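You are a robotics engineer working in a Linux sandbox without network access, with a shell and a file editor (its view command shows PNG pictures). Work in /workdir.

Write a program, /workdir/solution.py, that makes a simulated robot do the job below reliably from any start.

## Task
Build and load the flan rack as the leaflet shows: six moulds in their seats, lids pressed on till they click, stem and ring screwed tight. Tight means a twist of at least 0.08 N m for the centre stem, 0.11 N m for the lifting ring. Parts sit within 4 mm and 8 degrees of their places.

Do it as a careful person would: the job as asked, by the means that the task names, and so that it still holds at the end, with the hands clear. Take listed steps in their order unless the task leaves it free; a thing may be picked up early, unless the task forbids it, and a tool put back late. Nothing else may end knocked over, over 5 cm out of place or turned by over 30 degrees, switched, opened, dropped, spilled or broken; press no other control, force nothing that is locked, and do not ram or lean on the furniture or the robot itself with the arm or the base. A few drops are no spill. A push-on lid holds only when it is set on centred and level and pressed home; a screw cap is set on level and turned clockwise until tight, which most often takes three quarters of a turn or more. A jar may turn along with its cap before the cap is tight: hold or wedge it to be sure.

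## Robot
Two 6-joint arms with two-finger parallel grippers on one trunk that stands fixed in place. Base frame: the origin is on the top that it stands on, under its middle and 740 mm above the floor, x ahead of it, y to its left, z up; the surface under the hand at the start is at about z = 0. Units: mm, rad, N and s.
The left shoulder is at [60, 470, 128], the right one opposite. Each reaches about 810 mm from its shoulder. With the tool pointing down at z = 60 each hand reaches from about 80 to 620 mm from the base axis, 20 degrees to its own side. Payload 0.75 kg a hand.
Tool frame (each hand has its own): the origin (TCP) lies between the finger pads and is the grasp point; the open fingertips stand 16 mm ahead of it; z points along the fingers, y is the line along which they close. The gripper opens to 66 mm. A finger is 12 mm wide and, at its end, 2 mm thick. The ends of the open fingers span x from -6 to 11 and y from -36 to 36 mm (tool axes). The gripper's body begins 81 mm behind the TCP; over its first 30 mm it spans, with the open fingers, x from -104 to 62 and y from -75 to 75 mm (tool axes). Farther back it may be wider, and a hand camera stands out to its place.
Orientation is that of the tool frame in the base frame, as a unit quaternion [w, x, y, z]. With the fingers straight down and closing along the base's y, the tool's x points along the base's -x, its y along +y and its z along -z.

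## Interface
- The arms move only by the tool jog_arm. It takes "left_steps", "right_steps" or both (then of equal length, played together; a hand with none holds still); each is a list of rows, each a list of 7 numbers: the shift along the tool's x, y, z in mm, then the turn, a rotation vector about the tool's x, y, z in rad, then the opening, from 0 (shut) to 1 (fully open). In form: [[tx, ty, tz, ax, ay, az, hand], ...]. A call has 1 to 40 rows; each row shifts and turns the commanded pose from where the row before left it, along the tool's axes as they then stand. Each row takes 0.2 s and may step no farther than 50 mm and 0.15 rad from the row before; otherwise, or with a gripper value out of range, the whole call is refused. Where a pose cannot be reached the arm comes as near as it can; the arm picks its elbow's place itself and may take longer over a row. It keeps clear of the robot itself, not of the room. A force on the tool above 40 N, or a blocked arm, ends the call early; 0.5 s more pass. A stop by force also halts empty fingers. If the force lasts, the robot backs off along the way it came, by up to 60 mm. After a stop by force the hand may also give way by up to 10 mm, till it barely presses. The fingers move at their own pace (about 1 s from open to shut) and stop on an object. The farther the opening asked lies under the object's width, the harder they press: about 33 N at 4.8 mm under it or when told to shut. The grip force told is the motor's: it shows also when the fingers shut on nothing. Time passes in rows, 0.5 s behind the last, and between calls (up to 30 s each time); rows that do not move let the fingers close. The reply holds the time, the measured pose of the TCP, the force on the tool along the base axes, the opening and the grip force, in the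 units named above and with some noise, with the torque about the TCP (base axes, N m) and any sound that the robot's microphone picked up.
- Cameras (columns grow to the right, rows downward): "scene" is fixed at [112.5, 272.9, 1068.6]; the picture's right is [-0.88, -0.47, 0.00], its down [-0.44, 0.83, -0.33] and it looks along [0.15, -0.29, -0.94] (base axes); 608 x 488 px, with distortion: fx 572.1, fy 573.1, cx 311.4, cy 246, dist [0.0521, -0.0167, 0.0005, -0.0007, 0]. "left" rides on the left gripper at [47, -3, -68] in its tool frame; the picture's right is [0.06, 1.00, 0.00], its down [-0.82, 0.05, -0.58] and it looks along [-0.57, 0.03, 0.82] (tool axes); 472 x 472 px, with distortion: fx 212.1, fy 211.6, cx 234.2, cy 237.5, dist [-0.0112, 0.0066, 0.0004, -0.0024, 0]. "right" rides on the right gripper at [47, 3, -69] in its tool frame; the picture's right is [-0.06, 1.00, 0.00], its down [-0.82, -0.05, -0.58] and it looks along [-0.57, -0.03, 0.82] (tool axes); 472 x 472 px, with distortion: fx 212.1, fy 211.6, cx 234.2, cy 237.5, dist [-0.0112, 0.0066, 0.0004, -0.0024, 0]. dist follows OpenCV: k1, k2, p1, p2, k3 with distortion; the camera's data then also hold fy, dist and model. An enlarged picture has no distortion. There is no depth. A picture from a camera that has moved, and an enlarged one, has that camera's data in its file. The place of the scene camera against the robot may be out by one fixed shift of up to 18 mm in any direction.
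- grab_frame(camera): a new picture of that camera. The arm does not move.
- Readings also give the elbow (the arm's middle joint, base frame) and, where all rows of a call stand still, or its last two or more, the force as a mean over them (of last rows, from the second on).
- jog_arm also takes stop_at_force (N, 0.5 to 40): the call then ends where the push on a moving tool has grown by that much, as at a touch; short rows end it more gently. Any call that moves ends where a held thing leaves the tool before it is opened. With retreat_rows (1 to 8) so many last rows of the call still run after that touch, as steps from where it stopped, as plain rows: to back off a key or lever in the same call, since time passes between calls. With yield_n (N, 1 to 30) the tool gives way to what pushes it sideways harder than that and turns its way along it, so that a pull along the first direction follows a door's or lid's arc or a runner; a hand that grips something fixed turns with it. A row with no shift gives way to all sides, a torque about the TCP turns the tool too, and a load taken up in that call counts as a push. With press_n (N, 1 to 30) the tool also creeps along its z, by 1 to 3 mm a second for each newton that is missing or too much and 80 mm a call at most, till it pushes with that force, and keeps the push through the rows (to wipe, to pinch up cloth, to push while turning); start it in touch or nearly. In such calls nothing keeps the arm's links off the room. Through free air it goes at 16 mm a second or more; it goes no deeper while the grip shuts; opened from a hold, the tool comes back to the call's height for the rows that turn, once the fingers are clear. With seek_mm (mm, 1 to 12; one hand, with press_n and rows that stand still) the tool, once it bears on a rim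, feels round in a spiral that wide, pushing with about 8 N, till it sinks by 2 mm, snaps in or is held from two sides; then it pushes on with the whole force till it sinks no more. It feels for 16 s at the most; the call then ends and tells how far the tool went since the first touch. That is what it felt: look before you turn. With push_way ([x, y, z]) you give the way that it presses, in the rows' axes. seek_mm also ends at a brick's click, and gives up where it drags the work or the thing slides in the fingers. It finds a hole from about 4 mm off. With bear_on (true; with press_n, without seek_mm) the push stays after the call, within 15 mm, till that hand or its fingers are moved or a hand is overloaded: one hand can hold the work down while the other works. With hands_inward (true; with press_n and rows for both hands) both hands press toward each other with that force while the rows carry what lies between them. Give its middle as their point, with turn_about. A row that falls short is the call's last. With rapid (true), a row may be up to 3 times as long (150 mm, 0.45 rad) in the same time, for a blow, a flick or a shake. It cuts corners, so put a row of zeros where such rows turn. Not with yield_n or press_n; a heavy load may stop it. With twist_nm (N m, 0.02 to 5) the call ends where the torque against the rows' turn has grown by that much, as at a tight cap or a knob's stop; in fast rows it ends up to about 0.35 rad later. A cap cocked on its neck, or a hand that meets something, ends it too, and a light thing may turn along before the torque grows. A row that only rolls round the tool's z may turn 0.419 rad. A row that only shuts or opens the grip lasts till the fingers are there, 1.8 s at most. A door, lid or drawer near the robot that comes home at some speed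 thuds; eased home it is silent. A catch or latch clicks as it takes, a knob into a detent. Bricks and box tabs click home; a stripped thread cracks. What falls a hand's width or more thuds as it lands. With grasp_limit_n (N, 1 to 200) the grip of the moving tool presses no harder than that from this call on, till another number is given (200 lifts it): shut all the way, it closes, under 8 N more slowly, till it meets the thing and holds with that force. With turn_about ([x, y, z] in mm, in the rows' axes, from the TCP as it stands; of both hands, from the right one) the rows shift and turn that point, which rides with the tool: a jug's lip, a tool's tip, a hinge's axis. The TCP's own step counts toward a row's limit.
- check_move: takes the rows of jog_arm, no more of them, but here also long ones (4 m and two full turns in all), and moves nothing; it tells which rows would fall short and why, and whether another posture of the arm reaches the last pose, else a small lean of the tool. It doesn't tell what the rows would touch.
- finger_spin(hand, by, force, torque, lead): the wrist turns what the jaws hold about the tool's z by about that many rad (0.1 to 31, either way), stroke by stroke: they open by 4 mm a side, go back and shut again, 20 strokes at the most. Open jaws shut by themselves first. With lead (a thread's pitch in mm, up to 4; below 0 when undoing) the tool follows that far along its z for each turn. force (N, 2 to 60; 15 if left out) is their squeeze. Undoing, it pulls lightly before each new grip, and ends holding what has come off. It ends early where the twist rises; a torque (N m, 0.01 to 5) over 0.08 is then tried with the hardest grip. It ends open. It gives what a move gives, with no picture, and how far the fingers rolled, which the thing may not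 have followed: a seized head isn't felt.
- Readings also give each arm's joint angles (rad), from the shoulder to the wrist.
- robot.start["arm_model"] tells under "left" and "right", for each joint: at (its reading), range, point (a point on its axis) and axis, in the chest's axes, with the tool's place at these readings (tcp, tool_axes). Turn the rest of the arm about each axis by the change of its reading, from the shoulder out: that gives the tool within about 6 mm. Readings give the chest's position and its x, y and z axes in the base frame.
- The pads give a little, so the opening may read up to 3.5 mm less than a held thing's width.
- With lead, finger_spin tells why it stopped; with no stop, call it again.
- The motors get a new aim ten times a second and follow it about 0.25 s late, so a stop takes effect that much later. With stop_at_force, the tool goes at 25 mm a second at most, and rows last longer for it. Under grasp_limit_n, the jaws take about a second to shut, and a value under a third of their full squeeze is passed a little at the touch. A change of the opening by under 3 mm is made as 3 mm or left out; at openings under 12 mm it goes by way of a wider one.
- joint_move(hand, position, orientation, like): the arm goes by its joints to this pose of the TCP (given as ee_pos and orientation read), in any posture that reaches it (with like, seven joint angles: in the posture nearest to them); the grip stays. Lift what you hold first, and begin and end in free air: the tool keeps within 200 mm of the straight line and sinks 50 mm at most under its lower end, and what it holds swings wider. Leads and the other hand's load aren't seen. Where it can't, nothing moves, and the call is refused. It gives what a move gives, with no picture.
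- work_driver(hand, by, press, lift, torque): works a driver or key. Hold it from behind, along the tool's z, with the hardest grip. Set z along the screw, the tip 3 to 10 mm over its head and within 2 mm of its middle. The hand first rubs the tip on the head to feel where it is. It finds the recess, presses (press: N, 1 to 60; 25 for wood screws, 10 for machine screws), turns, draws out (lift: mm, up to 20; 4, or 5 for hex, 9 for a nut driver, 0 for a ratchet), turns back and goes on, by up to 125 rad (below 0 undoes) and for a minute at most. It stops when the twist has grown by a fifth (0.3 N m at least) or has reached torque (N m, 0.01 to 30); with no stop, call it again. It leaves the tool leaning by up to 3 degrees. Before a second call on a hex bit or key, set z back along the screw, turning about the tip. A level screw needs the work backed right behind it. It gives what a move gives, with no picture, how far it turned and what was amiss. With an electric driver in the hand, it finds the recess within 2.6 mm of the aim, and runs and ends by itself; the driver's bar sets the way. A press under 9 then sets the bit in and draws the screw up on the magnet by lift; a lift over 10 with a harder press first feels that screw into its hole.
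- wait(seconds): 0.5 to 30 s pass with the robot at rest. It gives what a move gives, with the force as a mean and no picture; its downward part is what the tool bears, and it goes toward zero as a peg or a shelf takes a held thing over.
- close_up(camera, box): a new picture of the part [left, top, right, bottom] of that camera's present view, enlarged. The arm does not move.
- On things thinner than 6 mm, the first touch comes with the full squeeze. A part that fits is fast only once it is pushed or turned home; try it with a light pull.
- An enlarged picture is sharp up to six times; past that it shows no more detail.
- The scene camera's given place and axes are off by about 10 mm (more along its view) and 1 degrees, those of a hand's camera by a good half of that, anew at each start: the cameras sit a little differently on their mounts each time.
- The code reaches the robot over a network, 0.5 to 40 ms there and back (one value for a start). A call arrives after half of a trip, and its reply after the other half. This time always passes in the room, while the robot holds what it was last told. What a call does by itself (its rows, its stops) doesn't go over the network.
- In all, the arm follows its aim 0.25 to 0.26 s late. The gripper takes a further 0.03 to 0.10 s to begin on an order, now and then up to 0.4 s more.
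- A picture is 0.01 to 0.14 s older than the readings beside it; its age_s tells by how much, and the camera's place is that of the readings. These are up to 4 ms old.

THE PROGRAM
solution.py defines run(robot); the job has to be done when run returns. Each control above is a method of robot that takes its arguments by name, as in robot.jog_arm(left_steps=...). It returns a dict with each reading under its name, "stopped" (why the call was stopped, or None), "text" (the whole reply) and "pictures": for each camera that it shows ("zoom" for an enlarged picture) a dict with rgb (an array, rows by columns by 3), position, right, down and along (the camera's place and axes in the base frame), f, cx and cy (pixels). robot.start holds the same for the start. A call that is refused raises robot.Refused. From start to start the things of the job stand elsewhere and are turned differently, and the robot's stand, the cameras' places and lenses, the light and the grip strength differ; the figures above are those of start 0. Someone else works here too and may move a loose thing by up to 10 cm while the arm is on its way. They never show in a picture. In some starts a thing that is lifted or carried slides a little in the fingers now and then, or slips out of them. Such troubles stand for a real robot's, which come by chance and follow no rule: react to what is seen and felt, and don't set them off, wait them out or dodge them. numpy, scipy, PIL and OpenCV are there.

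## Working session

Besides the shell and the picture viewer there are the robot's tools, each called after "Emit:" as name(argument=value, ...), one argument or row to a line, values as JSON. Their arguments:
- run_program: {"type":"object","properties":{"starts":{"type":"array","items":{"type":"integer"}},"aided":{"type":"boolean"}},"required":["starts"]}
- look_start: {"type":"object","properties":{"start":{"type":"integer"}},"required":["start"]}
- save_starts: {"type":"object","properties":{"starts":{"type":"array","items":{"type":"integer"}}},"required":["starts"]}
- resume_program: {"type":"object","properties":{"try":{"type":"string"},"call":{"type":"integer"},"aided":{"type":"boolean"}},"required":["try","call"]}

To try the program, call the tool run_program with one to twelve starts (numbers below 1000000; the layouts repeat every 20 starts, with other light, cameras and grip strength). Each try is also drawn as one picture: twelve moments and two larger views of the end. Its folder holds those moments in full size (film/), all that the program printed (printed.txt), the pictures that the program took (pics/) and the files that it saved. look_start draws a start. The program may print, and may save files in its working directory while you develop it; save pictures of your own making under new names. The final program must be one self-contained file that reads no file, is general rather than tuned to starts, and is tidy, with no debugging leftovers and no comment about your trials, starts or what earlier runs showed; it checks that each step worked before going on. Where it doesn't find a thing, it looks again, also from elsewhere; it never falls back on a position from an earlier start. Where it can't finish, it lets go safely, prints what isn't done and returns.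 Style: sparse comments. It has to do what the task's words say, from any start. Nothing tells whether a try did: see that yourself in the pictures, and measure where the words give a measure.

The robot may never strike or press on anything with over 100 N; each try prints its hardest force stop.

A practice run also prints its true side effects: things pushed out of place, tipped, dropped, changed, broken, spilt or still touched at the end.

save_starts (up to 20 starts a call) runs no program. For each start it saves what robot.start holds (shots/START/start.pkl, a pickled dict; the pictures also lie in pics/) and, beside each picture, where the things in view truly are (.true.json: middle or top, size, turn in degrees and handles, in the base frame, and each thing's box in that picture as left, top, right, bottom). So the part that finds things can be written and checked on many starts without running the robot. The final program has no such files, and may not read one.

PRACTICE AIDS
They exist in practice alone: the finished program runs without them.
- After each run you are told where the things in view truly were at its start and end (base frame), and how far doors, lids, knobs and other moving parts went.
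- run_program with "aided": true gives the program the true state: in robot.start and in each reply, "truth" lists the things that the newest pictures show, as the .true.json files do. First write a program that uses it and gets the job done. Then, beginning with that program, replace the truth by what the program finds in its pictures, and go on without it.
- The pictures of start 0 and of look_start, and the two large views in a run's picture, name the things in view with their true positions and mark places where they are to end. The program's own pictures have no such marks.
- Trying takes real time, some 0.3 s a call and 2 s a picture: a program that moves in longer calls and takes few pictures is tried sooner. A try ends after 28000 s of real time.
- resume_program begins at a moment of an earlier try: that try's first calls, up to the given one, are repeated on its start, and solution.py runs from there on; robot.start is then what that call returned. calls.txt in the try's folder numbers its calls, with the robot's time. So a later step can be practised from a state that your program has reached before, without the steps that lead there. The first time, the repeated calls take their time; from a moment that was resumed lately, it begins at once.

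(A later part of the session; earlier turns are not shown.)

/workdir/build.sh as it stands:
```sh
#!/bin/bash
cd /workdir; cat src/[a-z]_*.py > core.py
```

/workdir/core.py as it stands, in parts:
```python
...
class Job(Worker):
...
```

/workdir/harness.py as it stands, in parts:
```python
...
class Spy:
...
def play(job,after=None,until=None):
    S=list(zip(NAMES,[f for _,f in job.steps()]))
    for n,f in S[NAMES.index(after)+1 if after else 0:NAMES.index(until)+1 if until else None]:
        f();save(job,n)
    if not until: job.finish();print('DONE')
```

```bash
cd /workdir; cat > solution.py <<'EOF'
import sys; sys.path.insert(0,'/workdir')
from harness import *
@guarded
def run(robot):
    play(Job(Spy(robot)),None,None)
EOF
./build.sh; wc -l src/*.py core.py; cat harness.py
```

```text
   107 src/a_base.py
   126 src/b_shape.py
    54 src/c_parts.py
   153 src/d_see.py
   161 src/e_find.py
   107 src/f_chain.py
   179 src/g_arm.py
   149 src/h_cell.py
   170 src/i_eyes.py
   282 src/j_hands.py
   197 src/k_job.py
  1685 core.py
  3370 total
import sys; sys.path.insert(0,'/workdir')
import core, pickle, time, traceback, os, copy
from core import *
np.set_printoptions(precision=1,suppress=True,linewidth=200,floatmode='fixed')
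LOG=open('log.txt','w',buffering=1);N=[0];T=[0]
def log(*a): print(f'{N[0]:4d}',*a,file=LOG)
class Spy:
    def __init__(s,r): s._r=r;s.start=r.start;s.Refused=r.Refused
    def __getattr__(s,n):
        f=getattr(s._r,n)
        def g(**k):
            N[0]+=1;r=f(**k)
            if 't' in r:T[0]=r['t']
            if n not in('grab_frame','close_up'):
                h=k.get('hand') or ('left' if 'left_steps' in k else 'right')
                extra=[l for l in r['text'].split('\n') if not l.startswith(('t:','left_','right_','chest','left joints','right joints'))]
                o={a:b for a,b in k.items() if not a.endswith('_steps')}
                if extra or o or r['stopped']: log('  >',n,o,r.get(h+'_ee_pos'),r.get(h+'_ft_force'),r.get(h+'_wrist_torque'),r.get(h+'_opening'),' | '.join(extra)[:400])
            return r
        return g
def ps(p): return f'{p.p} t{p.tilt/DEG:.1f} y{p.yaw/DEG:.0f}'
core.log=log
LAST=[]
_fit=core.fit_shape
def fit_spy(shape,guess,views,*a,**k):
    f=_fit(shape,guess,views,*a,**k);LAST.append((shape,f,views));del LAST[:-4];return f
core.fit_shape=fit_spy
os.makedirs('ov',exist_ok=True)
def draw(thing,view,tag):
    im=view.rgb.astype(np.uint8).copy()
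    for q in outline(thing.shape,thing.pose,view,5)[1]: cv2.circle(im,(int(round(q[0]*8)),int(round(q[1]*8))),6,(0,255,0),-1,shift=3)
    cv2.putText(im,f'{N[0]} {tag} {thing.shape.name}',(5,20),0,.6,(255,0,255),2);cv2.imwrite(f'ov/{N[0]:04d}_{tag}_{thing.shape.name.split()[0]}.jpg',im[...,::-1])
def hook(cls,name,after=None,before=None):
    f=getattr(cls,name)
    def g(s,*a,**k):
        c=before(s,*a,**k) if before else None
        r=f(s,*a,**k)
        if after: after(s,r,c,*a,**k)
        return r
    setattr(cls,name,g)
os.makedirs('vw',exist_ok=True)
def keep(shape,pose,view,tag):
    v=copy.copy(view);v.rgb=cv2.imencode('.png',view.rgb.astype(np.uint8))[1];v.field=None
    with open(f'vw/{N[0]:04d}_{tag}_{shape.name.split()[0]}.pkl','wb') as f:P(f).dump((shape,pose,v))
def log_fit(thing,f,view):
    d=f.pose.minus(thing.pose);log('refit',thing.shape.name,'' if f.score>.33 else 'WEAK',f'{f.score:.2f}/{f.count}',ps(f.pose),'moved',d[:3],d[3:]/DEG);draw(Thing(thing.shape,f.pose),view,'fit');keep(thing.shape,thing.pose,view,'fit')
core.log_fit=log_fit
def log_held(arm,f,view):
    t=arm.held;L=arm.pose.inv@f.pose;d=L.minus(t.local);log('held',t.shape.name,'' if f.score>.36 else 'WEAK','SLID' if norm(L(UP*GRIPS[t.shape][0])-t.local(UP*GRIPS[t.shape][0]))>2.5 or norm(d[3:])>4*DEG else '',f'{f.score:.2f}/{f.count}','pad',L(UP*GRIPS[t.shape][0]),'axis',L.axis[:2]/DEG,'moved',d[:3],d[3:]/DEG,'open',arm.opening);draw(Thing(t.shape,f.pose),view,'held');keep(t.shape,t.pose,view,'held')
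core.log_held=log_held
def a_lower(s,r,c,goal,*a,**k):
    d=s.pose.minus(goal);log('lower',s.side,goal.p,'miss',d[:3],d[3:]/DEG,'trail',s.trail*1000)
hook(Arm,'lift',lambda s,r,c,m,*a,**k:log('lift',s.side,m,'miss',s.pose.p-c-m),lambda s,*a,**k:s.pose.p)
hook(Arm,'lower',a_lower)
hook(Table,'travel',lambda s,r,c,arm,goal,*a,**k:log('travel',arm.side,ps(goal),'miss',arm.pose.p-goal.p,f'room {s.gauge(arm)(arm.pose):.0f} t={T[0]:.0f}'))
hook(Watcher,'survey',lambda s,r,c,arm,*a,**k:log('survey',arm.side,*[f'\n      {t.shape.name} {ps(t.pose)}' for t in s.things if t.shape in STOCK[arm.side] and not t.carrier]))
hook(Chain,'calibrate',lambda s,r,c,*a,**k:log('calib',r[0].p,r[1].sum(),len(r[1]),s.errors*np.r_[[57.3]*9,[1]*6,[57.3]*3]))
D=[]
hook(Arm,'jog',lambda s,r,c,*a,**k:D.append((s.side,s.aim.copy(),s.q.copy(),r[s.side+'_ft_force'],r[s.side+'_wrist_torque'])))
SH={k:v for k,v in vars(core).items() if isinstance(v,Shape)}
class P(pickle.Pickler):
    def persistent_id(s,o):
        if isinstance(o,Spy):return 'robot'
        if isinstance(o,Shape):return [k for k,v in SH.items() if v is o][0]
class U(pickle.Unpickler):
    def persistent_load(s,k): return s.robot if k=='robot' else SH[k]
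def save(job,name):
    job.left.jog([np.zeros(6)])
    with open(f'ck_{name}.pkl','wb') as f:P(f).dump((N[0],job))
    pickle.dump(D,open('d.pkl','wb'));log('CHECKPOINT',name,f't={T[0]:.0f}')
def load(robot,path):
    u=U(open('/workdir/runs/'+path,'rb'));u.robot=Spy(robot);N[0],job=u.load()
    for t in job.things:t.local=Pose(t.local.p,rot(rotvec(t.local.R)))
    return job
def guarded(f):
    def run(robot):
        try:f(robot)
        except Exception:
            e=traceback.format_exc();log(e);print(e.split('\n')[-2])
    return run
NAMES='prepare centre stem moulds lids pillars upper sleeve ring moulds2 lids2'.split()
def play(job,after=None,until=None):
    S=list(zip(NAMES,[f for _,f in job.steps()]))
    for n,f in S[NAMES.index(after)+1 if after else 0:NAMES.index(until)+1 if until else None]:
        f();save(job,n)
    if not until: job.finish();print('DONE')
```

```bash
cd /workdir; cat src/j_hands.py
```

```text
# ---------------------------------------------------------------- picking and placing

ON_AXIS = np.array([0.5, 0, 10])  # where the fingers take a part that the wrist is to turn
YAWS = np.arange(0, 360, 15) * DEG
ROLL_END = 2.8
# For each part: the heights over its seat at which it first meets its guide and at which the fit gets close,
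# and how far off it may be there.
ENTRIES = {STEM: (8, 8, 0.8), MOULD: (5, 5, 1.3), LID: (6, 4.5, 0.6), PILLAR: (14, 14, 0.8),
           UPPER: (70, 60, 0.7), SLEEVE: (46, 36, 0.7), RING: (8, 8, 0.7)}


class Worker(Watcher):
    def grasp_pose(self, thing, yaw, lean, pad=PAD):
        R = pointing(0, lean)
        return thing.pose @ level(UP * GRIPS[thing.shape][0], yaw) @ Pose(-R @ pad, R)

    def holds_on(self, thing):
        """The ways (yaw, lean) to take a thing as it stands or lies."""
        if thing.pose.tilt < 45 * DEG:
            # A wide part is taken leaning, so that the camera sees past it.
            leans = (13, 21, 30, 38) if thing.shape in (MOULD, LID) else (0, 10, 20, 30)
            return list(itertools.product(YAWS, np.array(leans) * DEG))
        flat = bearing(thing.pose.R.T @ UP)
        leans = np.arange(62 if thing.shape is RING else 50, 85, 4) * DEG
        ways = itertools.product((flat, flat + np.pi), np.r_[leans, -leans])
        return [way for way in ways if self.grasp_pose(thing, *way).axis[2] < -np.cos(38 * DEG)]

    def pick(self, arm, thing, target=None):
        """Takes a thing, after a close look at it, in a way that suits its target, and lifts it a little."""
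        height, _, opening = GRIPS[thing.shape]
        room = self.gauge(arm, opening, ignore=[thing], floor=-30)

        @functools.cache
        def later(lean):
            local = self.grasp_pose(thing, 0, lean).inv @ thing.pose
            return min(self.way_in(arm, thing, local, target, YAWS[::2])[0], 500) if target else 0

        def cost(way):
            poses = [self.grasp_pose(thing, *way) + rise * UP for rise in (0, 20, 45)]
            return (effort(arm, *poses[::2]) + crowding(min(map(room, poses)))
                    + 30 * abs(way[1]) + 8 * (way[1] < 0) + later(way[1]))

        way = min(self.holds_on(thing), key=cost)
        arm.grip = opening
        self.travel(arm, self.grasp_pose(thing, *way) + 45 * UP)
        tip = tipping(thing, 0.08)
        for rise, slack in ((24, 5), (0, 2)):
            if not self.refit(thing, arm.look(thing.cloud), [slack, slack, 2, tip, tip, 0.05]):
                raise Lost(thing)
            goal = self.grasp_pose(thing, *way)
            arm.lower(goal + rise * UP, learn=1 if rise else 0.7)
        self.shut_on(arm, thing, goal)
        arm.held, thing.home = thing, thing.pose
        thing.hand_to(arm)
        # The fingers centre the part and square it to their faces.
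        centre = thing.local(UP * height) * [1, 0, 1]
        R = swing(thing.local.axis, unit(thing.local.axis * [1, 0, 1])) @ thing.local.R
        thing.local = Pose(centre - R[:, 2] * height, R)
        arm.lift(34 * UP)
        self.check_held(arm)

    def shut_on(self, arm, thing, goal):
        for _ in range(3):
            if (np.abs(goal.inv(arm.pose(PAD)) - PAD) < [1.2, 1.5, 2]).all():
                break
            arm.lower(goal)
        arm.set_grip(0)
        if not self.holds(arm, thing):
            arm.set_grip(GRIPS[thing.shape][2])
            raise Trouble(f"the fingers missed the {thing.shape.name}")

    def set_down(self, arm, pose):
        """Sets the held part down loose."""
        thing = arm.held
        goal = pose @ thing.local.inv
        self.travel(arm, goal + 36 * UP)
        arm.lower(goal + 18 * UP, learn=1)
        arm.lower(goal + 3 * UP)
        self.sink(arm, lambda: thing.pose.p[2] - pose.p[2] + 3)
        self.release(arm, None)
        arm.lift(60 * UP, speed=15)

    def outward(self, thing, target):
        """On the upper tier a part comes in from the side, past the ring."""
        return (target.p - self.base.pose.p) * [0.3, 0.3, 0] * bool(self.upper) * (thing.shape in (MOULD, LID))

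    def way_in(self, arm, thing, local, target, yaws):
        """The cost and the yaw of the best way to bring a part, held so, onto its target."""
        first, close, _ = ENTRIES[thing.shape]
        room = self.gauge(arm, GRIPS[thing.shape][2], ignore=[thing], floor=0, load=False)

        def cost(yaw):
            home = target @ level(0 * UP, yaw) @ local.inv
            poses = [home, home + (close + 20) * UP, home + (first + 36) * UP + self.outward(thing, target)]
            return effort(arm, *poses) + crowding(min(map(room, poses)))

        return min((cost(yaw), yaw) for yaw in yaws)

    def place(self, arm, support, seat):
        """Sets the held part on a seat of the support."""
        thing, held_at = arm.held, arm.held.local.axis
        first, close, slack = ENTRIES[thing.shape]

        def tool(height, bias=0):
            return support.pose @ seat @ level(height * UP + bias, yaw) @ thing.local.inv

        def offset():
            return (support.pose @ seat).inv(thing.pose.p)

        def look():
            self.check_held(arm)
            if thing.local.axis @ held_at < np.cos(12 * DEG):
                raise Trouble(f"the {thing.shape.name} has turned in the fingers")
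            if thing.shape is not UPPER:
                view = arm.look(self.tier.cloud)
                self.check_rack(view)
                if support.shape is MOULD:
                    self.centre_mould(support, view)

        if norm(offset()[:2]) < 4 and offset()[2] < close and self.push_home(arm, support, seat):
            return
        outward = self.outward(thing, support.pose @ seat)
        cost, yaw = self.way_in(arm, thing, thing.local, support.pose @ seat, YAWS[::8] if thing.shape is UPPER else YAWS)
        log("yaw", yaw / DEG, cost)
        self.travel(arm, tool(first + 32) + outward)
        look()
        arm.lower(tool(first + 18) + outward, 1, outward)
        # Each miss makes the spot that was tried less likely to be the right one.
        spots = block(np.arange(-4, 4.1, 0.25), np.arange(-4, 4.1, 0.25), [0])
        odds = np.exp(-0.5 * (norm(spots, axis=1) / 1.2) ** 2)
        for _ in range(12):
            look()
            bias = spots[odds.argmax()]
            for attempt in range(7):
                arm.lower(tool(close + 4, bias), free=outward)
                tried = offset()
                if apart(tried, bias) < slack + 0.1 * attempt and close + 1 < tried[2] < close + 7:
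                    break
            log("offset", attempt, tried, bias)
            if self.push_home(arm, support, seat):
                return
            log("STUCK", thing.shape.name, offset())
            odds *= 1 - 0.65 * np.exp(-0.5 * (norm(spots - tried * [1, 1, 0], axis=1) / 0.9) ** 2)
            arm.relax()
            arm.lift((first + 18 - offset()[2]) * UP)
        raise Trouble(f"the {thing.shape.name} doesn't go into its place")

    def sink(self, arm, height, rim=0.0):
        """Lowers the held part till its height is gone or it sticks, gently near the rim; gives the height left."""
        start, top, force = arm.aim, height(), 0
        lead = np.clip(top - rim + 3, 4, 9)
        while height() > 1.2 and force <= (15 if 4 < height() < rim - 4 else 6):
            before = height()
            arm.bear_down(start, top - before + min(lead, before + 2), force)
            gain = before - height()
            log("sink", round(before, 1), round(height(), 1), round(lead, 1), force)
            # An aim far ahead of a stuck part would push it sideways, so force takes the place of lead.
            lead, force = (7, 0) if gain > 0.7 * lead else (2.5, 3 if gain > 1 else force + 3)
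        return height()

    def push_home(self, arm, support, seat):
        thing, clicks = arm.held, arm.clicks
        rim = ENTRIES[thing.shape][1]

        def height():
            return (support.pose @ seat).inv(thing.pose.p)[2]

        if thing.shape is LID:
            return self.sink(arm, height, rim) < 3.7 and self.snap(arm, clicks)
        if thing.shape is not UPPER:
            return self.sink(arm, height, rim) < 3.2
        if self.sink(arm, lambda: height() - 13, rim - 13) > 3:
            return False
        arm.bear_down(arm.aim, 0, turn=wrap(support.pose.yaw - thing.pose.yaw, TURN / 3))
        # If the upper rack lands on the pillars' pins, it is turned to and fro till they find their holes.
        self.sink(arm, height, 9)
        for turn in np.array([2.5, -5, 7.5, -10, 12.5, -15]) * DEG:
            if height() > 3.2:
                log("JIGGLE", height())
                arm.bear_down(arm.aim, 0, turn=turn)
                if height() < 7:
                    self.sink(arm, height, 11)
        return height() < 3.2

    def snap(self, arm, clicks):
        """Pushes down, a little harder each time, till one more click has been heard."""
        start = arm.aim
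        for force in range(3, 40, 3):
            if arm.clicks == clicks:
                reply = arm.bear_down(start, 0, force)
                log("press", force, arm.pose(PAD), reply[arm.side + "_ft_force"])
                if reply["stopped"] or reply[arm.side + "_ft_force"][2] > 35:
                    break
        return arm.clicks > clicks

    def release(self, arm, carrier):
        thing = arm.held
        arm.relax()
        thing.hand_to(carrier)
        arm.held = None
        arm.set_grip(GRIPS[thing.shape][2])

    def leave(self, arm, support, seat):
        """Lets go, backs off and sees that the part sits in its place."""
        thing = arm.held
        self.release(arm, support)
        thing.local = seat @ level(0 * UP, thing.local.yaw)
        arm.lift(30 * unit(UP - arm.pose.axis))
        view = arm.look(np.vstack([self.tier.cloud, thing.cloud]))
        if thing.shape is not UPPER:
            self.sees_rack(view)
        # The upper rack hides the rest, and may have dragged it along.
        play = 10 if thing.shape is UPPER else 3
        seen = self.refit(thing, view, [0.4 * play, 0.4 * play, 4, 0.03, 0.03, 0.04])
        pose, (x, y, z) = thing.pose, thing.local.p - seat.p
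        log("seated", thing.shape.name, thing.local.p - seat.p, thing.local.tilt / DEG)
        if not seen or np.hypot(x, y) > play or z > 3.5 or thing.local.tilt > 4 * DEG:
            thing.hand_to(None)
            raise Trouble(f"the {thing.shape.name} is not in its place")
        thing.local = seat @ level(0 * UP, thing.local.yaw)
        if thing.shape is MOULD:
            self.centre_mould(thing, view)
        if thing.shape is UPPER:
            self.upper = thing
            self.move_rack(pose)
        return thing

    def regrip(self, arm, thing):
        """Takes a screwed part anew, with the wrist wound back."""
        arm.grip = GRIPS[thing.shape][2]
        options = [(arm.chain.reach(self.grasp_pose(thing, yaw, 0, ON_AXIS)), yaw)
                   for yaw in (YAWS[::12] if thing.shape is RING else YAWS)]
        yaw = min((q[5], yaw) for q, yaw in options if q is not None and q[5] > -ROLL_END)[1]
        above = self.grasp_pose(thing, yaw, 0, ON_AXIS) + 18 * UP
        if apart(arm.pose.p, above.p) < 8 and arm.pose.axis[2] < -0.995:
            arm.lift((above.p - arm.pose.p)[2] * UP)
            arm.roll(arm.chain.reach(above, margin=0)[5] - arm.aim[5], 0.35)
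        else:
            self.travel(arm, above + 40 * UP)
            arm.go(above)
        view = arm.look()
        self.check_rack(view)
        if not self.refit(thing, view, [0.5, 0.5, 2, 0.01, 0.01, 0.1], 0.14):
            raise Trouble(f"the {thing.shape.name} is not in its place")
        log("screwed", thing.local.p)
        goal = self.grasp_pose(thing, yaw, 0, ON_AXIS)
        arm.lower(goal)
        self.shut_on(arm, thing, goal)
        arm.bear_down(arm.aim, 4)

    def find_loop(self, arm, ring):
        """Sees how the ring is turned, since the fingers may have slipped on it."""
        view = self.shade(arm.look(ring.cloud), ring)
        ring.pose = max((ring.pose @ level(0 * UP, yaw) for yaw in np.arange(-90, 90, 5) * DEG),
                        key=lambda pose: quick_score(RING, pose, view))

    def screw(self, arm, thing, twist, home):
        """Turns a part clockwise, stroke by stroke, till it is down at its home height and takes that twist."""
        stops = 0
        for _ in range(24):
            self.regrip(arm, thing)
            start = arm.q[5]
            if stops:
                stopped = arm.roll(0.9, 0.03, twist_nm=twist + 0.01)["stopped"]
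            else:
                stopped = arm.roll(ROLL_END - arm.aim[5], 0.16, twist_nm=0.06)["stopped"]
            stops = stops + 1 if stopped else 0
            if stops > 1:
                # A stop lets the wrist spring back, so the last pull has none: the fingers slip before it can strip.
                arm.roll(0.4, 0.04)
                log("PULL", arm.robot.wait(seconds=0.5)[arm.side + "_wrist_torque"], (arm.aim - arm.q)[5])
            thing.local = thing.local @ level(0 * UP, start - arm.q[5])
            arm.relax()
            arm.set_grip(GRIPS[thing.shape][2])
            if thing.shape is RING:
                self.find_loop(arm, thing)
            if stops > (1 if thing.local.p[2] < home + 2 else 3):
                arm.lift(60 * UP)
                return
        raise Trouble(f"the {thing.shape.name} doesn't get tight")
```

```bash
cd /workdir; cat src/k_job.py
```

```text
# ---------------------------------------------------------------- the job

CALIBRATION_VIEWS = ((0, -10, 0, 270), (-70, -10, 15, 230), (-70, -10, -15, 260), (0, 15, 0, 220), (0, -10, 20, 240),
                     (70, -10, 15, 260), (70, -10, -15, 230), (0, -25, 0, 220), (0, -10, -20, 240), (0, 0, 0, 190))


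class Job(Worker):
    def __init__(self, robot):
        super().__init__()
        self.robot = robot
        self.left, self.right = Arm(robot, "left"), Arm(robot, "right")

    def other(self, arm):
        return self.right if arm is self.left else self.left

    def park(self, arm):
        spot = Pose([240, np.sign(arm.chain.shoulder[1]) * 340, 215], pointing(0))
        if norm(arm.pose.p - spot.p) > 30:
            self.travel(arm, spot)

    def use(self, arm):
        self.park(self.other(arm))
        return arm

    def sight_base(self, arm):
        for x, y in ((240, 90), (330, 60), (220, -30), (150, 60), (330, 190)):
            arm.go(within_reach(arm, Pose([x, y * np.sign(arm.chain.shoulder[1]), 230], pointing(0))))
            for fit in find_racks(arm.look(), BASE):
                return fit.pose.p * [1, 1, 0]
        raise Trouble("the footed rack is not to be seen")

    def calibrate(self, arm):
        """Looks at the footed rack from all sides to learn how far the arm's readings are off."""
        centre = self.base.pose.p if self.base else self.sight_base(arm)
        for _ in range(4):
            arm.chain.errors[:] = 0
            out, sightings, views = bearing(centre - arm.chain.shoulder), [], []
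            for yaw, lean, side, distance in CALIBRATION_VIEWS:
                for tilt in np.arange(0, 55, 5) * DEG:
                    turn = Pose(centre, rot(np.cross(heading(out), UP) * tilt) @ rot(heading(out) * side * DEG))
                    goal = turn @ arm.viewpoint(0 * UP, out + yaw * DEG, lean * DEG, distance)
                    goal.p[2] = max(goal.p[2], 190)
                    if arm.chain.reach(goal) is not None:
                        arm.go(goal)
                        views.append(arm.look())
                        for fit in find_racks(views[-1], BASE)[:1]:
                            sightings.append((arm.q, views[-1].pose.inv @ fit.pose))
                        break
            if len(sightings) >= 8:
                for view in views:
                    view.pose, view.blockers = arm.chain.told_mount, []
                fingers = fit_shape(Fingers(arm.opening), Pose(), views[::2], [5, 5, 5, 0.01, 0.01, 0.015], (24, 12, 6, 3, 2))
                fingers = arm.chain.told_mount.inv @ fingers.pose
                rack, fitting = arm.chain.calibrate(sightings, fingers)
                if self.base and apart(rack.p, self.base.pose.p) < 35:
                    rack, fitting = arm.chain.calibrate(sightings, fingers, self.base.pose)
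                if fitting.sum() >= 8 and fitting[-2:].any():
                    self.things = [thing for thing in self.things if thing is not self.base]
                    self.base = Thing(BASE, rack)
                    self.things.append(self.base)
                    return
            centre = self.sight_base(arm)
        raise Trouble(f"the {arm.side} arm's camera and readings don't agree")

    def prepare(self):
        for arm in (self.left, self.right):
            self.calibrate(self.use(arm))
            self.survey(arm)
        self.fence()

    def persist(self, arm, step, *args):
        """Does a step, and after trouble takes stock and does it again."""
        for failures in range(1, 7):
            try:
                return step(self.use(arm), *args)
            except (Trouble, ValueError) as trouble:
                log("TROUBLE", repr(trouble))
                if failures == 6:
                    raise
                print(f"{trouble}: looking again")
                self.recover(arm, trouble, failures)

    def back_off(self, arm):
        """Rises clear, with empty fingers open; gives the part that has left them, if one has."""
        thing = arm.held
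        arm.relax()
        if thing and not self.holds(arm, thing):
            self.things.remove(thing)
            arm.held = None
        if not arm.held:
            arm.set_grip(max(arm.grip, min(arm.opening + 20, FULL_OPENING)))
        arm.lift(np.clip(230 - arm.pose.p[2], 0, 70) * UP)
        return thing if thing and not arm.held else None

    def recover(self, arm, trouble, failures):
        dropped = self.back_off(arm)
        if arm.held and arm.held.shape is not STEM and (arm.held.shape in DECK or failures > 1):
            self.set_down(arm, arm.held.home)
        if dropped is self.base:
            dropped.carrier, dropped.local = None, level([*dropped.pose.p[:2], 0], dropped.pose.yaw)
            self.things.append(dropped)
        if not self.covered:
            self.find_rack(arm)
        missed = dropped or (trouble.thing if isinstance(trouble, Lost) else None)
        if missed and missed is not self.base:
            self.survey(arm, fallen=bool(dropped))

    def centre_base(self, arm):
        """Carries the footed rack to where both arms reach all over it."""
        base = self.base
        cloud = np.vstack([thing.cloud for thing in self.things if thing is not base])

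        def cost(spot):
            gap = norm(cloud[:, :2] - spot[:2], axis=1).min() - BASE.radius
            return apart(spot, (215, 0)) + abs(spot[1]) + 4 * max(30 - gap, 0)

        spot = min((np.array([x, y, 0.0]) for x in range(175, 270, 10) for y in range(-40, 41, 10)), key=cost)
        self.pick(arm, base)
        self.set_down(arm, level(spot, base.pose.yaw - wrap(base.pose.yaw - np.pi / 3, TURN / 3)))
        self.check_rack(arm.look())

    def install(self, arm, shape, support, seat):
        """Fetches a part and leaves it on its seat."""
        if not arm.held:
            if shape is UPPER and not self.covered:
                self.find_rack(arm)
            thing = min(self.loose(shape), key=lambda thing: apart(thing.pose.p, support.pose(seat)))
            self.pick(arm, thing, support.pose @ Pose(seat))
        self.place(arm, support, Pose(seat))
        return self.leave(arm, support, Pose(seat))

    def fit(self, shape, support, seat):
        arm = self.left if shape in STOCK["left"] else self.right
        return self.persist(arm, self.install, shape, support, seat)

    def fit_base(self):
        self.persist(min((self.left, self.right), key=lambda arm: apart(arm.chain.shoulder, self.base.pose.p)),
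                     self.centre_base)

    def fit_stem(self):
        self.persist(self.right, self.screw, self.fit(STEM, self.base, 20 * UP), 0.08, 16)

    def fit_moulds(self):
        for seat in SEATS:
            self.fit(MOULD, self.tier, seat + DECK[self.tier.shape] * UP)

    def fit_lids(self):
        for mould in self.carried(self.tier):
            if mould.shape is MOULD:
                self.fit(LID, mould, 35.5 * UP)

    def fit_pillars(self):
        for peg in PEGS:
            self.fit(PILLAR, self.base, peg + 16 * UP)

    def fit_upper(self):
        self.fit(UPPER, self.base, 84 * UP)

    def fit_sleeve(self):
        self.fit(SLEEVE, self.upper, 24 * UP)

    def fit_ring(self):
        self.persist(self.right, self.screw, self.fit(RING, self.upper, 62 * UP), 0.11, 58)

    def steps(self):
        return [("finding the parts", self.prepare), ("setting out the footed rack", self.fit_base),
                ("the centre stem", self.fit_stem), ("the lower moulds", self.fit_moulds),
                ("the lower lids", self.fit_lids), ("the pillars", self.fit_pillars),
                ("the upper rack", self.fit_upper), ("the sleeve", self.fit_sleeve), ("the lifting ring", self.fit_ring),
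                ("the upper moulds", self.fit_moulds), ("the upper lids", self.fit_lids)]

    def finish(self):
        """Puts back whatever is still held and takes both hands clear."""
        for arm in sorted((self.left, self.right), key=lambda arm: abs(arm.pose.p[1])):
            self.back_off(arm)
            if arm.held:
                self.set_down(arm, arm.held.home)
            self.park(arm)


def run(robot):
    job = Job(robot)
    failures = (Trouble, ValueError, robot.Refused)
    steps = job.steps()
    try:
        while steps:
            steps[0][1]()
            steps.pop(0)
        print("The rack is built and loaded.")
    except failures as trouble:
        print(f"Stopped: {trouble}. Not done: {', '.join(name for name, _ in steps)}.")
    try:
        job.finish()
    except failures as trouble:
        print(f"The hands are not parked: {trouble}.")
```

```bash
cd /workdir; cat src/g_arm.py src/h_cell.py
```

```text
# ---------------------------------------------------------------- one arm

FULL_OPENING = 66.0
PAD = np.array([2.5, 0, 10])  # where the fingers bear on a part
PLAY = np.array([12, 16, 22, 10, 8, 12]) / 1000  # how far a joint's aim goes back before the joint follows
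STIFFNESS = np.array([230, 230, 210, 55, 80, 15]) * 1000  # N mm per rad
MOST_TRAIL = np.array([25, 65, 50, 25, 30, 30]) / 1000


def pointing(yaw, lean=0.0):
    """Fingers down, the camera facing along yaw, and the fingertips swung that way by lean."""
    return rot(UP * yaw) @ rot([0, np.pi - lean, 0])


class Arm:
    def __init__(self, robot, side):
        self.robot, self.side = robot, side
        self.chain = Chain(robot.start, side)
        self.read(robot.start)
        self.aim = self.q.copy()
        self.trail = np.zeros(6)
        self.grip = FULL_OPENING
        self.held = None
        self.clicks = 0

    def read(self, reading):
        side = self.side
        self.q = self.chain.refine(reported_pose(reading, side), np.array(reading[side + "_joint angles"])[JOINTS])
        self.opening = reading[side + "_opening"]

    @property
    def pose(self):
        return self.chain.true(self.q)[0]

    def eye(self, pose):
        """The view, without a new picture, that the camera would have from a pose of the tool."""
        view = copy.copy(self.chain.lens)
        view.pose, view.blockers = pose @ self.chain.mount(), [(Fingers(self.opening), pose)]
        return view

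    def look(self, points=None):
        """A picture; if points are given, an enlarged one that holds them."""
        if points is None:
            return self.take(self.robot.grab_frame(camera=self.side)["pictures"][self.side])
        view = self.eye(self.pose)
        pixels = view.project(points).clip(0, view.size - 1)
        least = max(45, 12000 / norm(points.mean(0) - view.pose.p))
        half = min(max(np.ptp(pixels, axis=0).max() / 2 + 14, least), view.size.min() / 2 - 1)
        middle = np.clip((pixels.min(0) + pixels.max(0)) / 2, half, view.size - 1 - half)
        return self.zoom([*(middle - half), *(middle + half)])

    def zoom(self, box):
        return self.take(self.robot.close_up(camera=self.side, box=[int(v) for v in box])["pictures"]["zoom"])

    def take(self, picture):
        view = View(picture)
        self.q = self.chain.refine(view.told @ self.chain.told_mount.inv, self.q)
        view.pose, view.blockers = self.pose @ self.chain.mount(), [(Fingers(self.opening), self.pose)]
        return view

    def viewpoint(self, target, yaw, lean, distance, off=12 * DEG):
        """The tool pose from which the target shows that far off the fingers' direction."""
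        R = pointing(yaw, lean)
        return Pose(target - R @ (self.chain.mount().p + distance * np.array([-np.sin(off), 0, np.cos(off)])), R)

    def jog(self, steps, **options):
        grip = float(np.clip(self.grip / FULL_OPENING, 0, 1))
        reply = self.robot.jog_arm(**{self.side + "_steps": [[*map(float, step), grip] for step in steps]}, **options)
        self.read(reply)
        self.clicks += any(word in reply["text"] for word in ("snap", "click"))
        if reply["stopped"]:
            self.aim = self.q.copy()
        return reply

    def follow(self, aims, **options):
        """Plays joint aims as rows, none of them longer than a row may be."""
        steps, last = [], self.aim
        for aim in aims:
            step = self.chain.told(aim)[0].minus(self.chain.told(last)[0])
            count = int(max(norm(step[:3]) / 46, norm(step[3:]) / 0.135, np.abs(aim - last).max() / 0.25)) + 1
            poses = [self.chain.told(q)[0] for q in np.linspace(last, aim, count + 1)]
            steps += [(a.inv @ b).minus(Pose()) for a, b in zip(poses, poses[1:])]
            last = aim
        self.aim = last
        for first in range(0, len(steps), 40):
            reply = self.jog(steps[first:first + 40], **options)
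            if reply["stopped"]:
                break
        return reply

    def line(self, a, b, speed):
        """Joint angles along a straight way of the tool from a to b, eased at both ends, or None."""
        start, end = self.chain.true(a)[0], self.chain.true(b)[0]
        bend = rotvec(swing(start.axis, end.axis))
        roll = abs(b[5] - a[5] - (b[0] - a[0]))
        count = int(max(norm(end.p - start.p) / speed, np.hypot(norm(bend), roll) / 0.125)) + 2
        ease = np.minimum(np.minimum(np.arange(count), np.arange(count)[::-1]) + 1, 2)
        q, way = a, []
        for s in np.cumsum(ease)[:-1] / ease.sum():
            now = self.chain.true(q)[0]
            goal = Pose(start.p + s * (end.p - start.p), swing(now.axis, rot(s * bend) @ start.axis) @ now.R)
            q = self.chain.solve(goal, q)
            if q is None:
                return None
            q = np.r_[q[:5], a[5] + s * (b[5] - a[5])]
            way.append(q)
        return way + [b]

    def plan(self, goals, speed=35):
        way = [self.q]
        for goal in goals:
            q = self.chain.reach(goal)
            line = None if q is None else self.line(way[-1], q, speed)
            if line is None:
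                return None
            way += line
        return way[1:]

    def move(self, way):
        if way is None:
            raise Trouble(f"the {self.side} arm can't get there")
        reply = self.follow(way + way[-1:])
        if reply["stopped"]:
            raise Trouble(f"the {self.side} arm was stopped: {reply['stopped']}")
        self.aim = self.q + np.clip(self.aim - self.q, -MOST_TRAIL, MOST_TRAIL)

    def go(self, *goals, speed=35):
        self.move(self.plan(goals, speed))

    def lower(self, goal, learn=0.7, free=UP):
        """Comes down onto a pose in the same manner each time, so that friction leaves the same trail to allow for."""
        side = np.cross(UP, heading(bearing(goal.p - self.chain.shoulder)))
        if side @ free < 0:
            side = -side
        q, aims = self.chain.reach(goal, margin=0), []
        for height, swerve in ((22, 5), (22, 5), (18, 2.5), (14, 0), (10, 0), (6, 0), (3, 0), (1.5, 0), (0, 0), (0, 0)):
            q = None if q is None else self.chain.solve(goal + height * UP + swerve * side, q)
            if q is None:
                raise Trouble(f"the {self.side} arm can't get there")
            aims.append(q + self.trail)
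        self.follow(aims)
        self.trail += learn * (np.clip(self.aim - self.q, -MOST_TRAIL, MOST_TRAIL) - self.trail)

    def bear_down(self, start, depth, force=0.0, turn=0.0):
        """Aims that far below an earlier aim, turned about the upright through the pads, and adds a downward force."""
        pose = self.chain.true(start)[0]
        pivot = Pose(pose(PAD))
        aim = self.chain.solve(pivot @ level(-depth * UP, turn) @ pivot.inv @ pose, start)
        if aim is None:
            raise Trouble(f"the {self.side} arm can't get there")
        aim = aim - force * self.chain.true(self.q)[1][2] / STIFFNESS
        change = self.chain.true(aim)[0].minus(self.chain.true(self.aim)[0])
        return self.follow(np.linspace(self.aim, aim, int(max(norm(change[:3]) / 2.5, norm(change[3:]) / 0.025)) + 2)[1:])

    def lift(self, move, speed=8):
        """Leaves a contact in a straight line, each joint leading by what its friction will hold back."""
        start, q, aims = self.pose, self.q, []
        for s in np.linspace(0, 1, int(norm(move) / speed) + 2)[1:]:
            q = self.chain.solve(start + s * move, q)
            if q is None or q[2] < 0.25:
                break
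            aims.append(q + self.trail + PLAY * np.clip((q - self.q) / 0.006, -1, 1))
        self.move(aims or [self.q])

    def roll(self, angle, step, **options):
        """Turns the last joint alone."""
        count = int(abs(angle) / step) + 1
        self.aim = self.aim + [0, 0, 0, 0, 0, angle]
        return self.jog([[0, 0, 0, 0, 0, angle / count]] * count, **options)

    def relax(self):
        """Takes the push off what the hand bears on."""
        self.follow([self.q + self.trail])

    def set_grip(self, width):
        self.grip = width
        self.jog([np.zeros(6)])


# ---------------------------------------------------------------- the table

class Thing:
    """A part, placed relative to what carries it: the table (None), another thing or an arm."""

    def __init__(self, shape, pose):
        self.shape, self.carrier, self.local, self.home = shape, None, pose, pose

    @property
    def pose(self):
        return self.carrier.pose @ self.local if self.carrier else self.local

    @pose.setter
    def pose(self, pose):
        local = self.carrier.pose.inv @ pose if self.carrier else pose
        self.local = Pose(local.p, rot(rotvec(local.R)))

    @property
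    def cloud(self):
        return self.pose(self.shape.cloud)

    def hand_to(self, carrier):
        pose = self.pose
        self.carrier = carrier
        self.pose = pose


def block(xs, ys, zs):
    return np.array(list(itertools.product(xs, ys, zs)), float)


def solid(points):
    hull = ConvexHull(points)
    return points[hull.vertices], np.unique(hull.equations.round(2), axis=0)


def post(x, y, radius, height):
    return [radius * heading(a) + [x, y, z] for a in np.linspace(0, TURN, 16) for z in np.arange(height, 0, -15)]


HAND = [solid(block((-24, 32), (-75, 75), (-110, -76))), solid(block((-40, 32), (-30, 30), (-240, -87))),
        solid(block((20, 63), (-12, 12), (-96, -70))),
        solid(np.array([(x, y, z) for x, z in ((-113, -99), (-98, -96), (-38, -116), (-38, -137), (-85, -142),
                                                 (-117, -120)) for y in (-25, 25)], float))]
FIXTURES = np.array(post(0, 0, 25, 400) + post(0, 0, 55, 40) + post(60, 470, 115, 25) + post(60, -470, 115, 25)
                    + post(60, 470, 75, 150) + post(60, -470, 75, 150))


class Table:
    """What stands where, and how a hand gets about without touching it."""

    def __init__(self):
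        self.things = []
        self.fixtures = FIXTURES

    def fence(self):
        """Keeps the hands off the leaflet and the bin, which stand just behind the parts."""
        back = max(thing.cloud[:, 0].max() for thing in self.things if thing.pose.p[1] > -230) + 14
        leaflet = [(back + 0.33 * z, y, z) for z in range(0, 300, 15) for y in range(-235, 236, 15)]
        bin_wall = [(back + x, y, z) for x, z in ((0, 35), (0, 65), (30, 75)) for y in range(250, 600, 15)]
        self.fixtures = np.vstack([FIXTURES, leaflet, bin_wall])

    def loose(self, shape):
        return [thing for thing in self.things if thing.shape is shape and not thing.carrier]

    def carried(self, support):
        return [thing for thing in self.things if thing.carrier is support]

    def gauge(self, arm, opening=None, ignore=(), floor=TRAY_TOP, load=True):
        """A function that tells how much room the hand and its load would have at a pose."""
        cloud = np.vstack([self.fixtures] + [thing.cloud for thing in self.things
                                             if thing is not arm.held and thing not in ignore])
        solids = HAND + [solid(side) for side in Fingers(arm.opening if opening is None else opening).sides]
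        if arm.held and load:
            solids = solids + [solid(arm.held.local(arm.held.shape.cloud))]
        corners = np.vstack([points for points, _ in solids])
        boxes = [(points.min(0) - 30, points.max(0) + 30, faces) for points, faces in solids]

        def room(pose):
            local = pose.inv(cloud[np.abs(cloud - pose.p).max(1) < 260])
            gap = min(30, pose(corners)[:, 2].min() - floor)
            for low, high, faces in boxes:
                near = local[((local > low) & (local < high)).all(1)]
                if len(near):
                    gap = min(gap, (near @ faces[:, :3].T + faces[:, 3]).max(1).min())
            return gap

        return room

    def travel(self, arm, goal):
        """Goes to a pose by the lowest and straightest way that has room."""
        room, start = self.gauge(arm), arm.pose
        ends = [(start.p, room(start)), (goal.p, room(goal))]
        aside = np.cross(UP, heading(bearing(goal.p - start.p)))
        low = max(start.p[2], goal.p[2])
        routes = [[goal]]
        for height, detour in sorted(itertools.product((0, 25, 50, 80, 110, 150), (0, -70, 70, -140, 140)),
                                     key=lambda option: option[0] + abs(option[1])):
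            route = [pose + (low + height - pose.p[2]) * UP for pose in (start, goal)]
            if detour:
                half = rot(rotvec(goal.R @ start.R.T) / 2) @ start.R
                route.insert(1, Pose((route[0].p + route[1].p) / 2 + detour * aside, half))
            route = [pose for pose in route if min(norm(pose.p - start.p), norm(pose.p - goal.p)) > 1]
            routes.append([within_reach(arm, pose) for pose in route] + [goal])
        best, spare = None, -12
        for route in routes:
            way = arm.plan(route)
            if way is None:
                continue
            least = 0
            for a, b in zip([arm.q] + way, way):
                for pose in (arm.chain.true(q)[0] for q in np.linspace(a, b, 4)[1:]):
                    need = min(18, *(gap - 1.5 + 0.25 * norm(pose.p - p) for p, gap in ends))
                    least = min(least, room(pose) - need)
                if least <= spare:
                    break
            if least > spare:
                best, spare = way, least
            if spare == 0:
                break
        arm.move(best)

    def shade(self, view, *but):
        """The same view, knowing what the other things hide."""
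        view = copy.copy(view)
        view.blockers = view.blockers + [(thing.shape, thing.pose) for thing in self.things if thing not in but and any(
            thing.cloud[:, 2].max() > other.pose.p[2] + 6 and apart(thing.pose.p, other.pose.p) < 150 for other in but)]
        return view


def within_reach(arm, pose):
    """The pose, leaned away from the shoulder as far as it takes to reach it."""
    axis = np.cross(heading(bearing(pose.p - arm.chain.shoulder)), UP)
    for lean in np.arange(0, 45, 4) * DEG:
        leaned = Pose(pose.p, rot(axis * lean) @ pose.R)
        if arm.chain.reach(leaned) is not None:
            return leaned
    return pose


def effort(arm, *poses):
    """A cost for working at these poses: turning the wrist far, or a stretched or twisted arm."""
    angles = [arm.chain.reach(pose) for pose in poses]
    if any(q is None for q in angles):
        return np.inf
    q, spare = angles[0], min(map(arm.chain.spare, angles))
    return 1.2 * abs(q[5] - arm.q[5]) + 300 * max(0.4 - spare, 0) ** 2 + 2 * abs(q[3])
```

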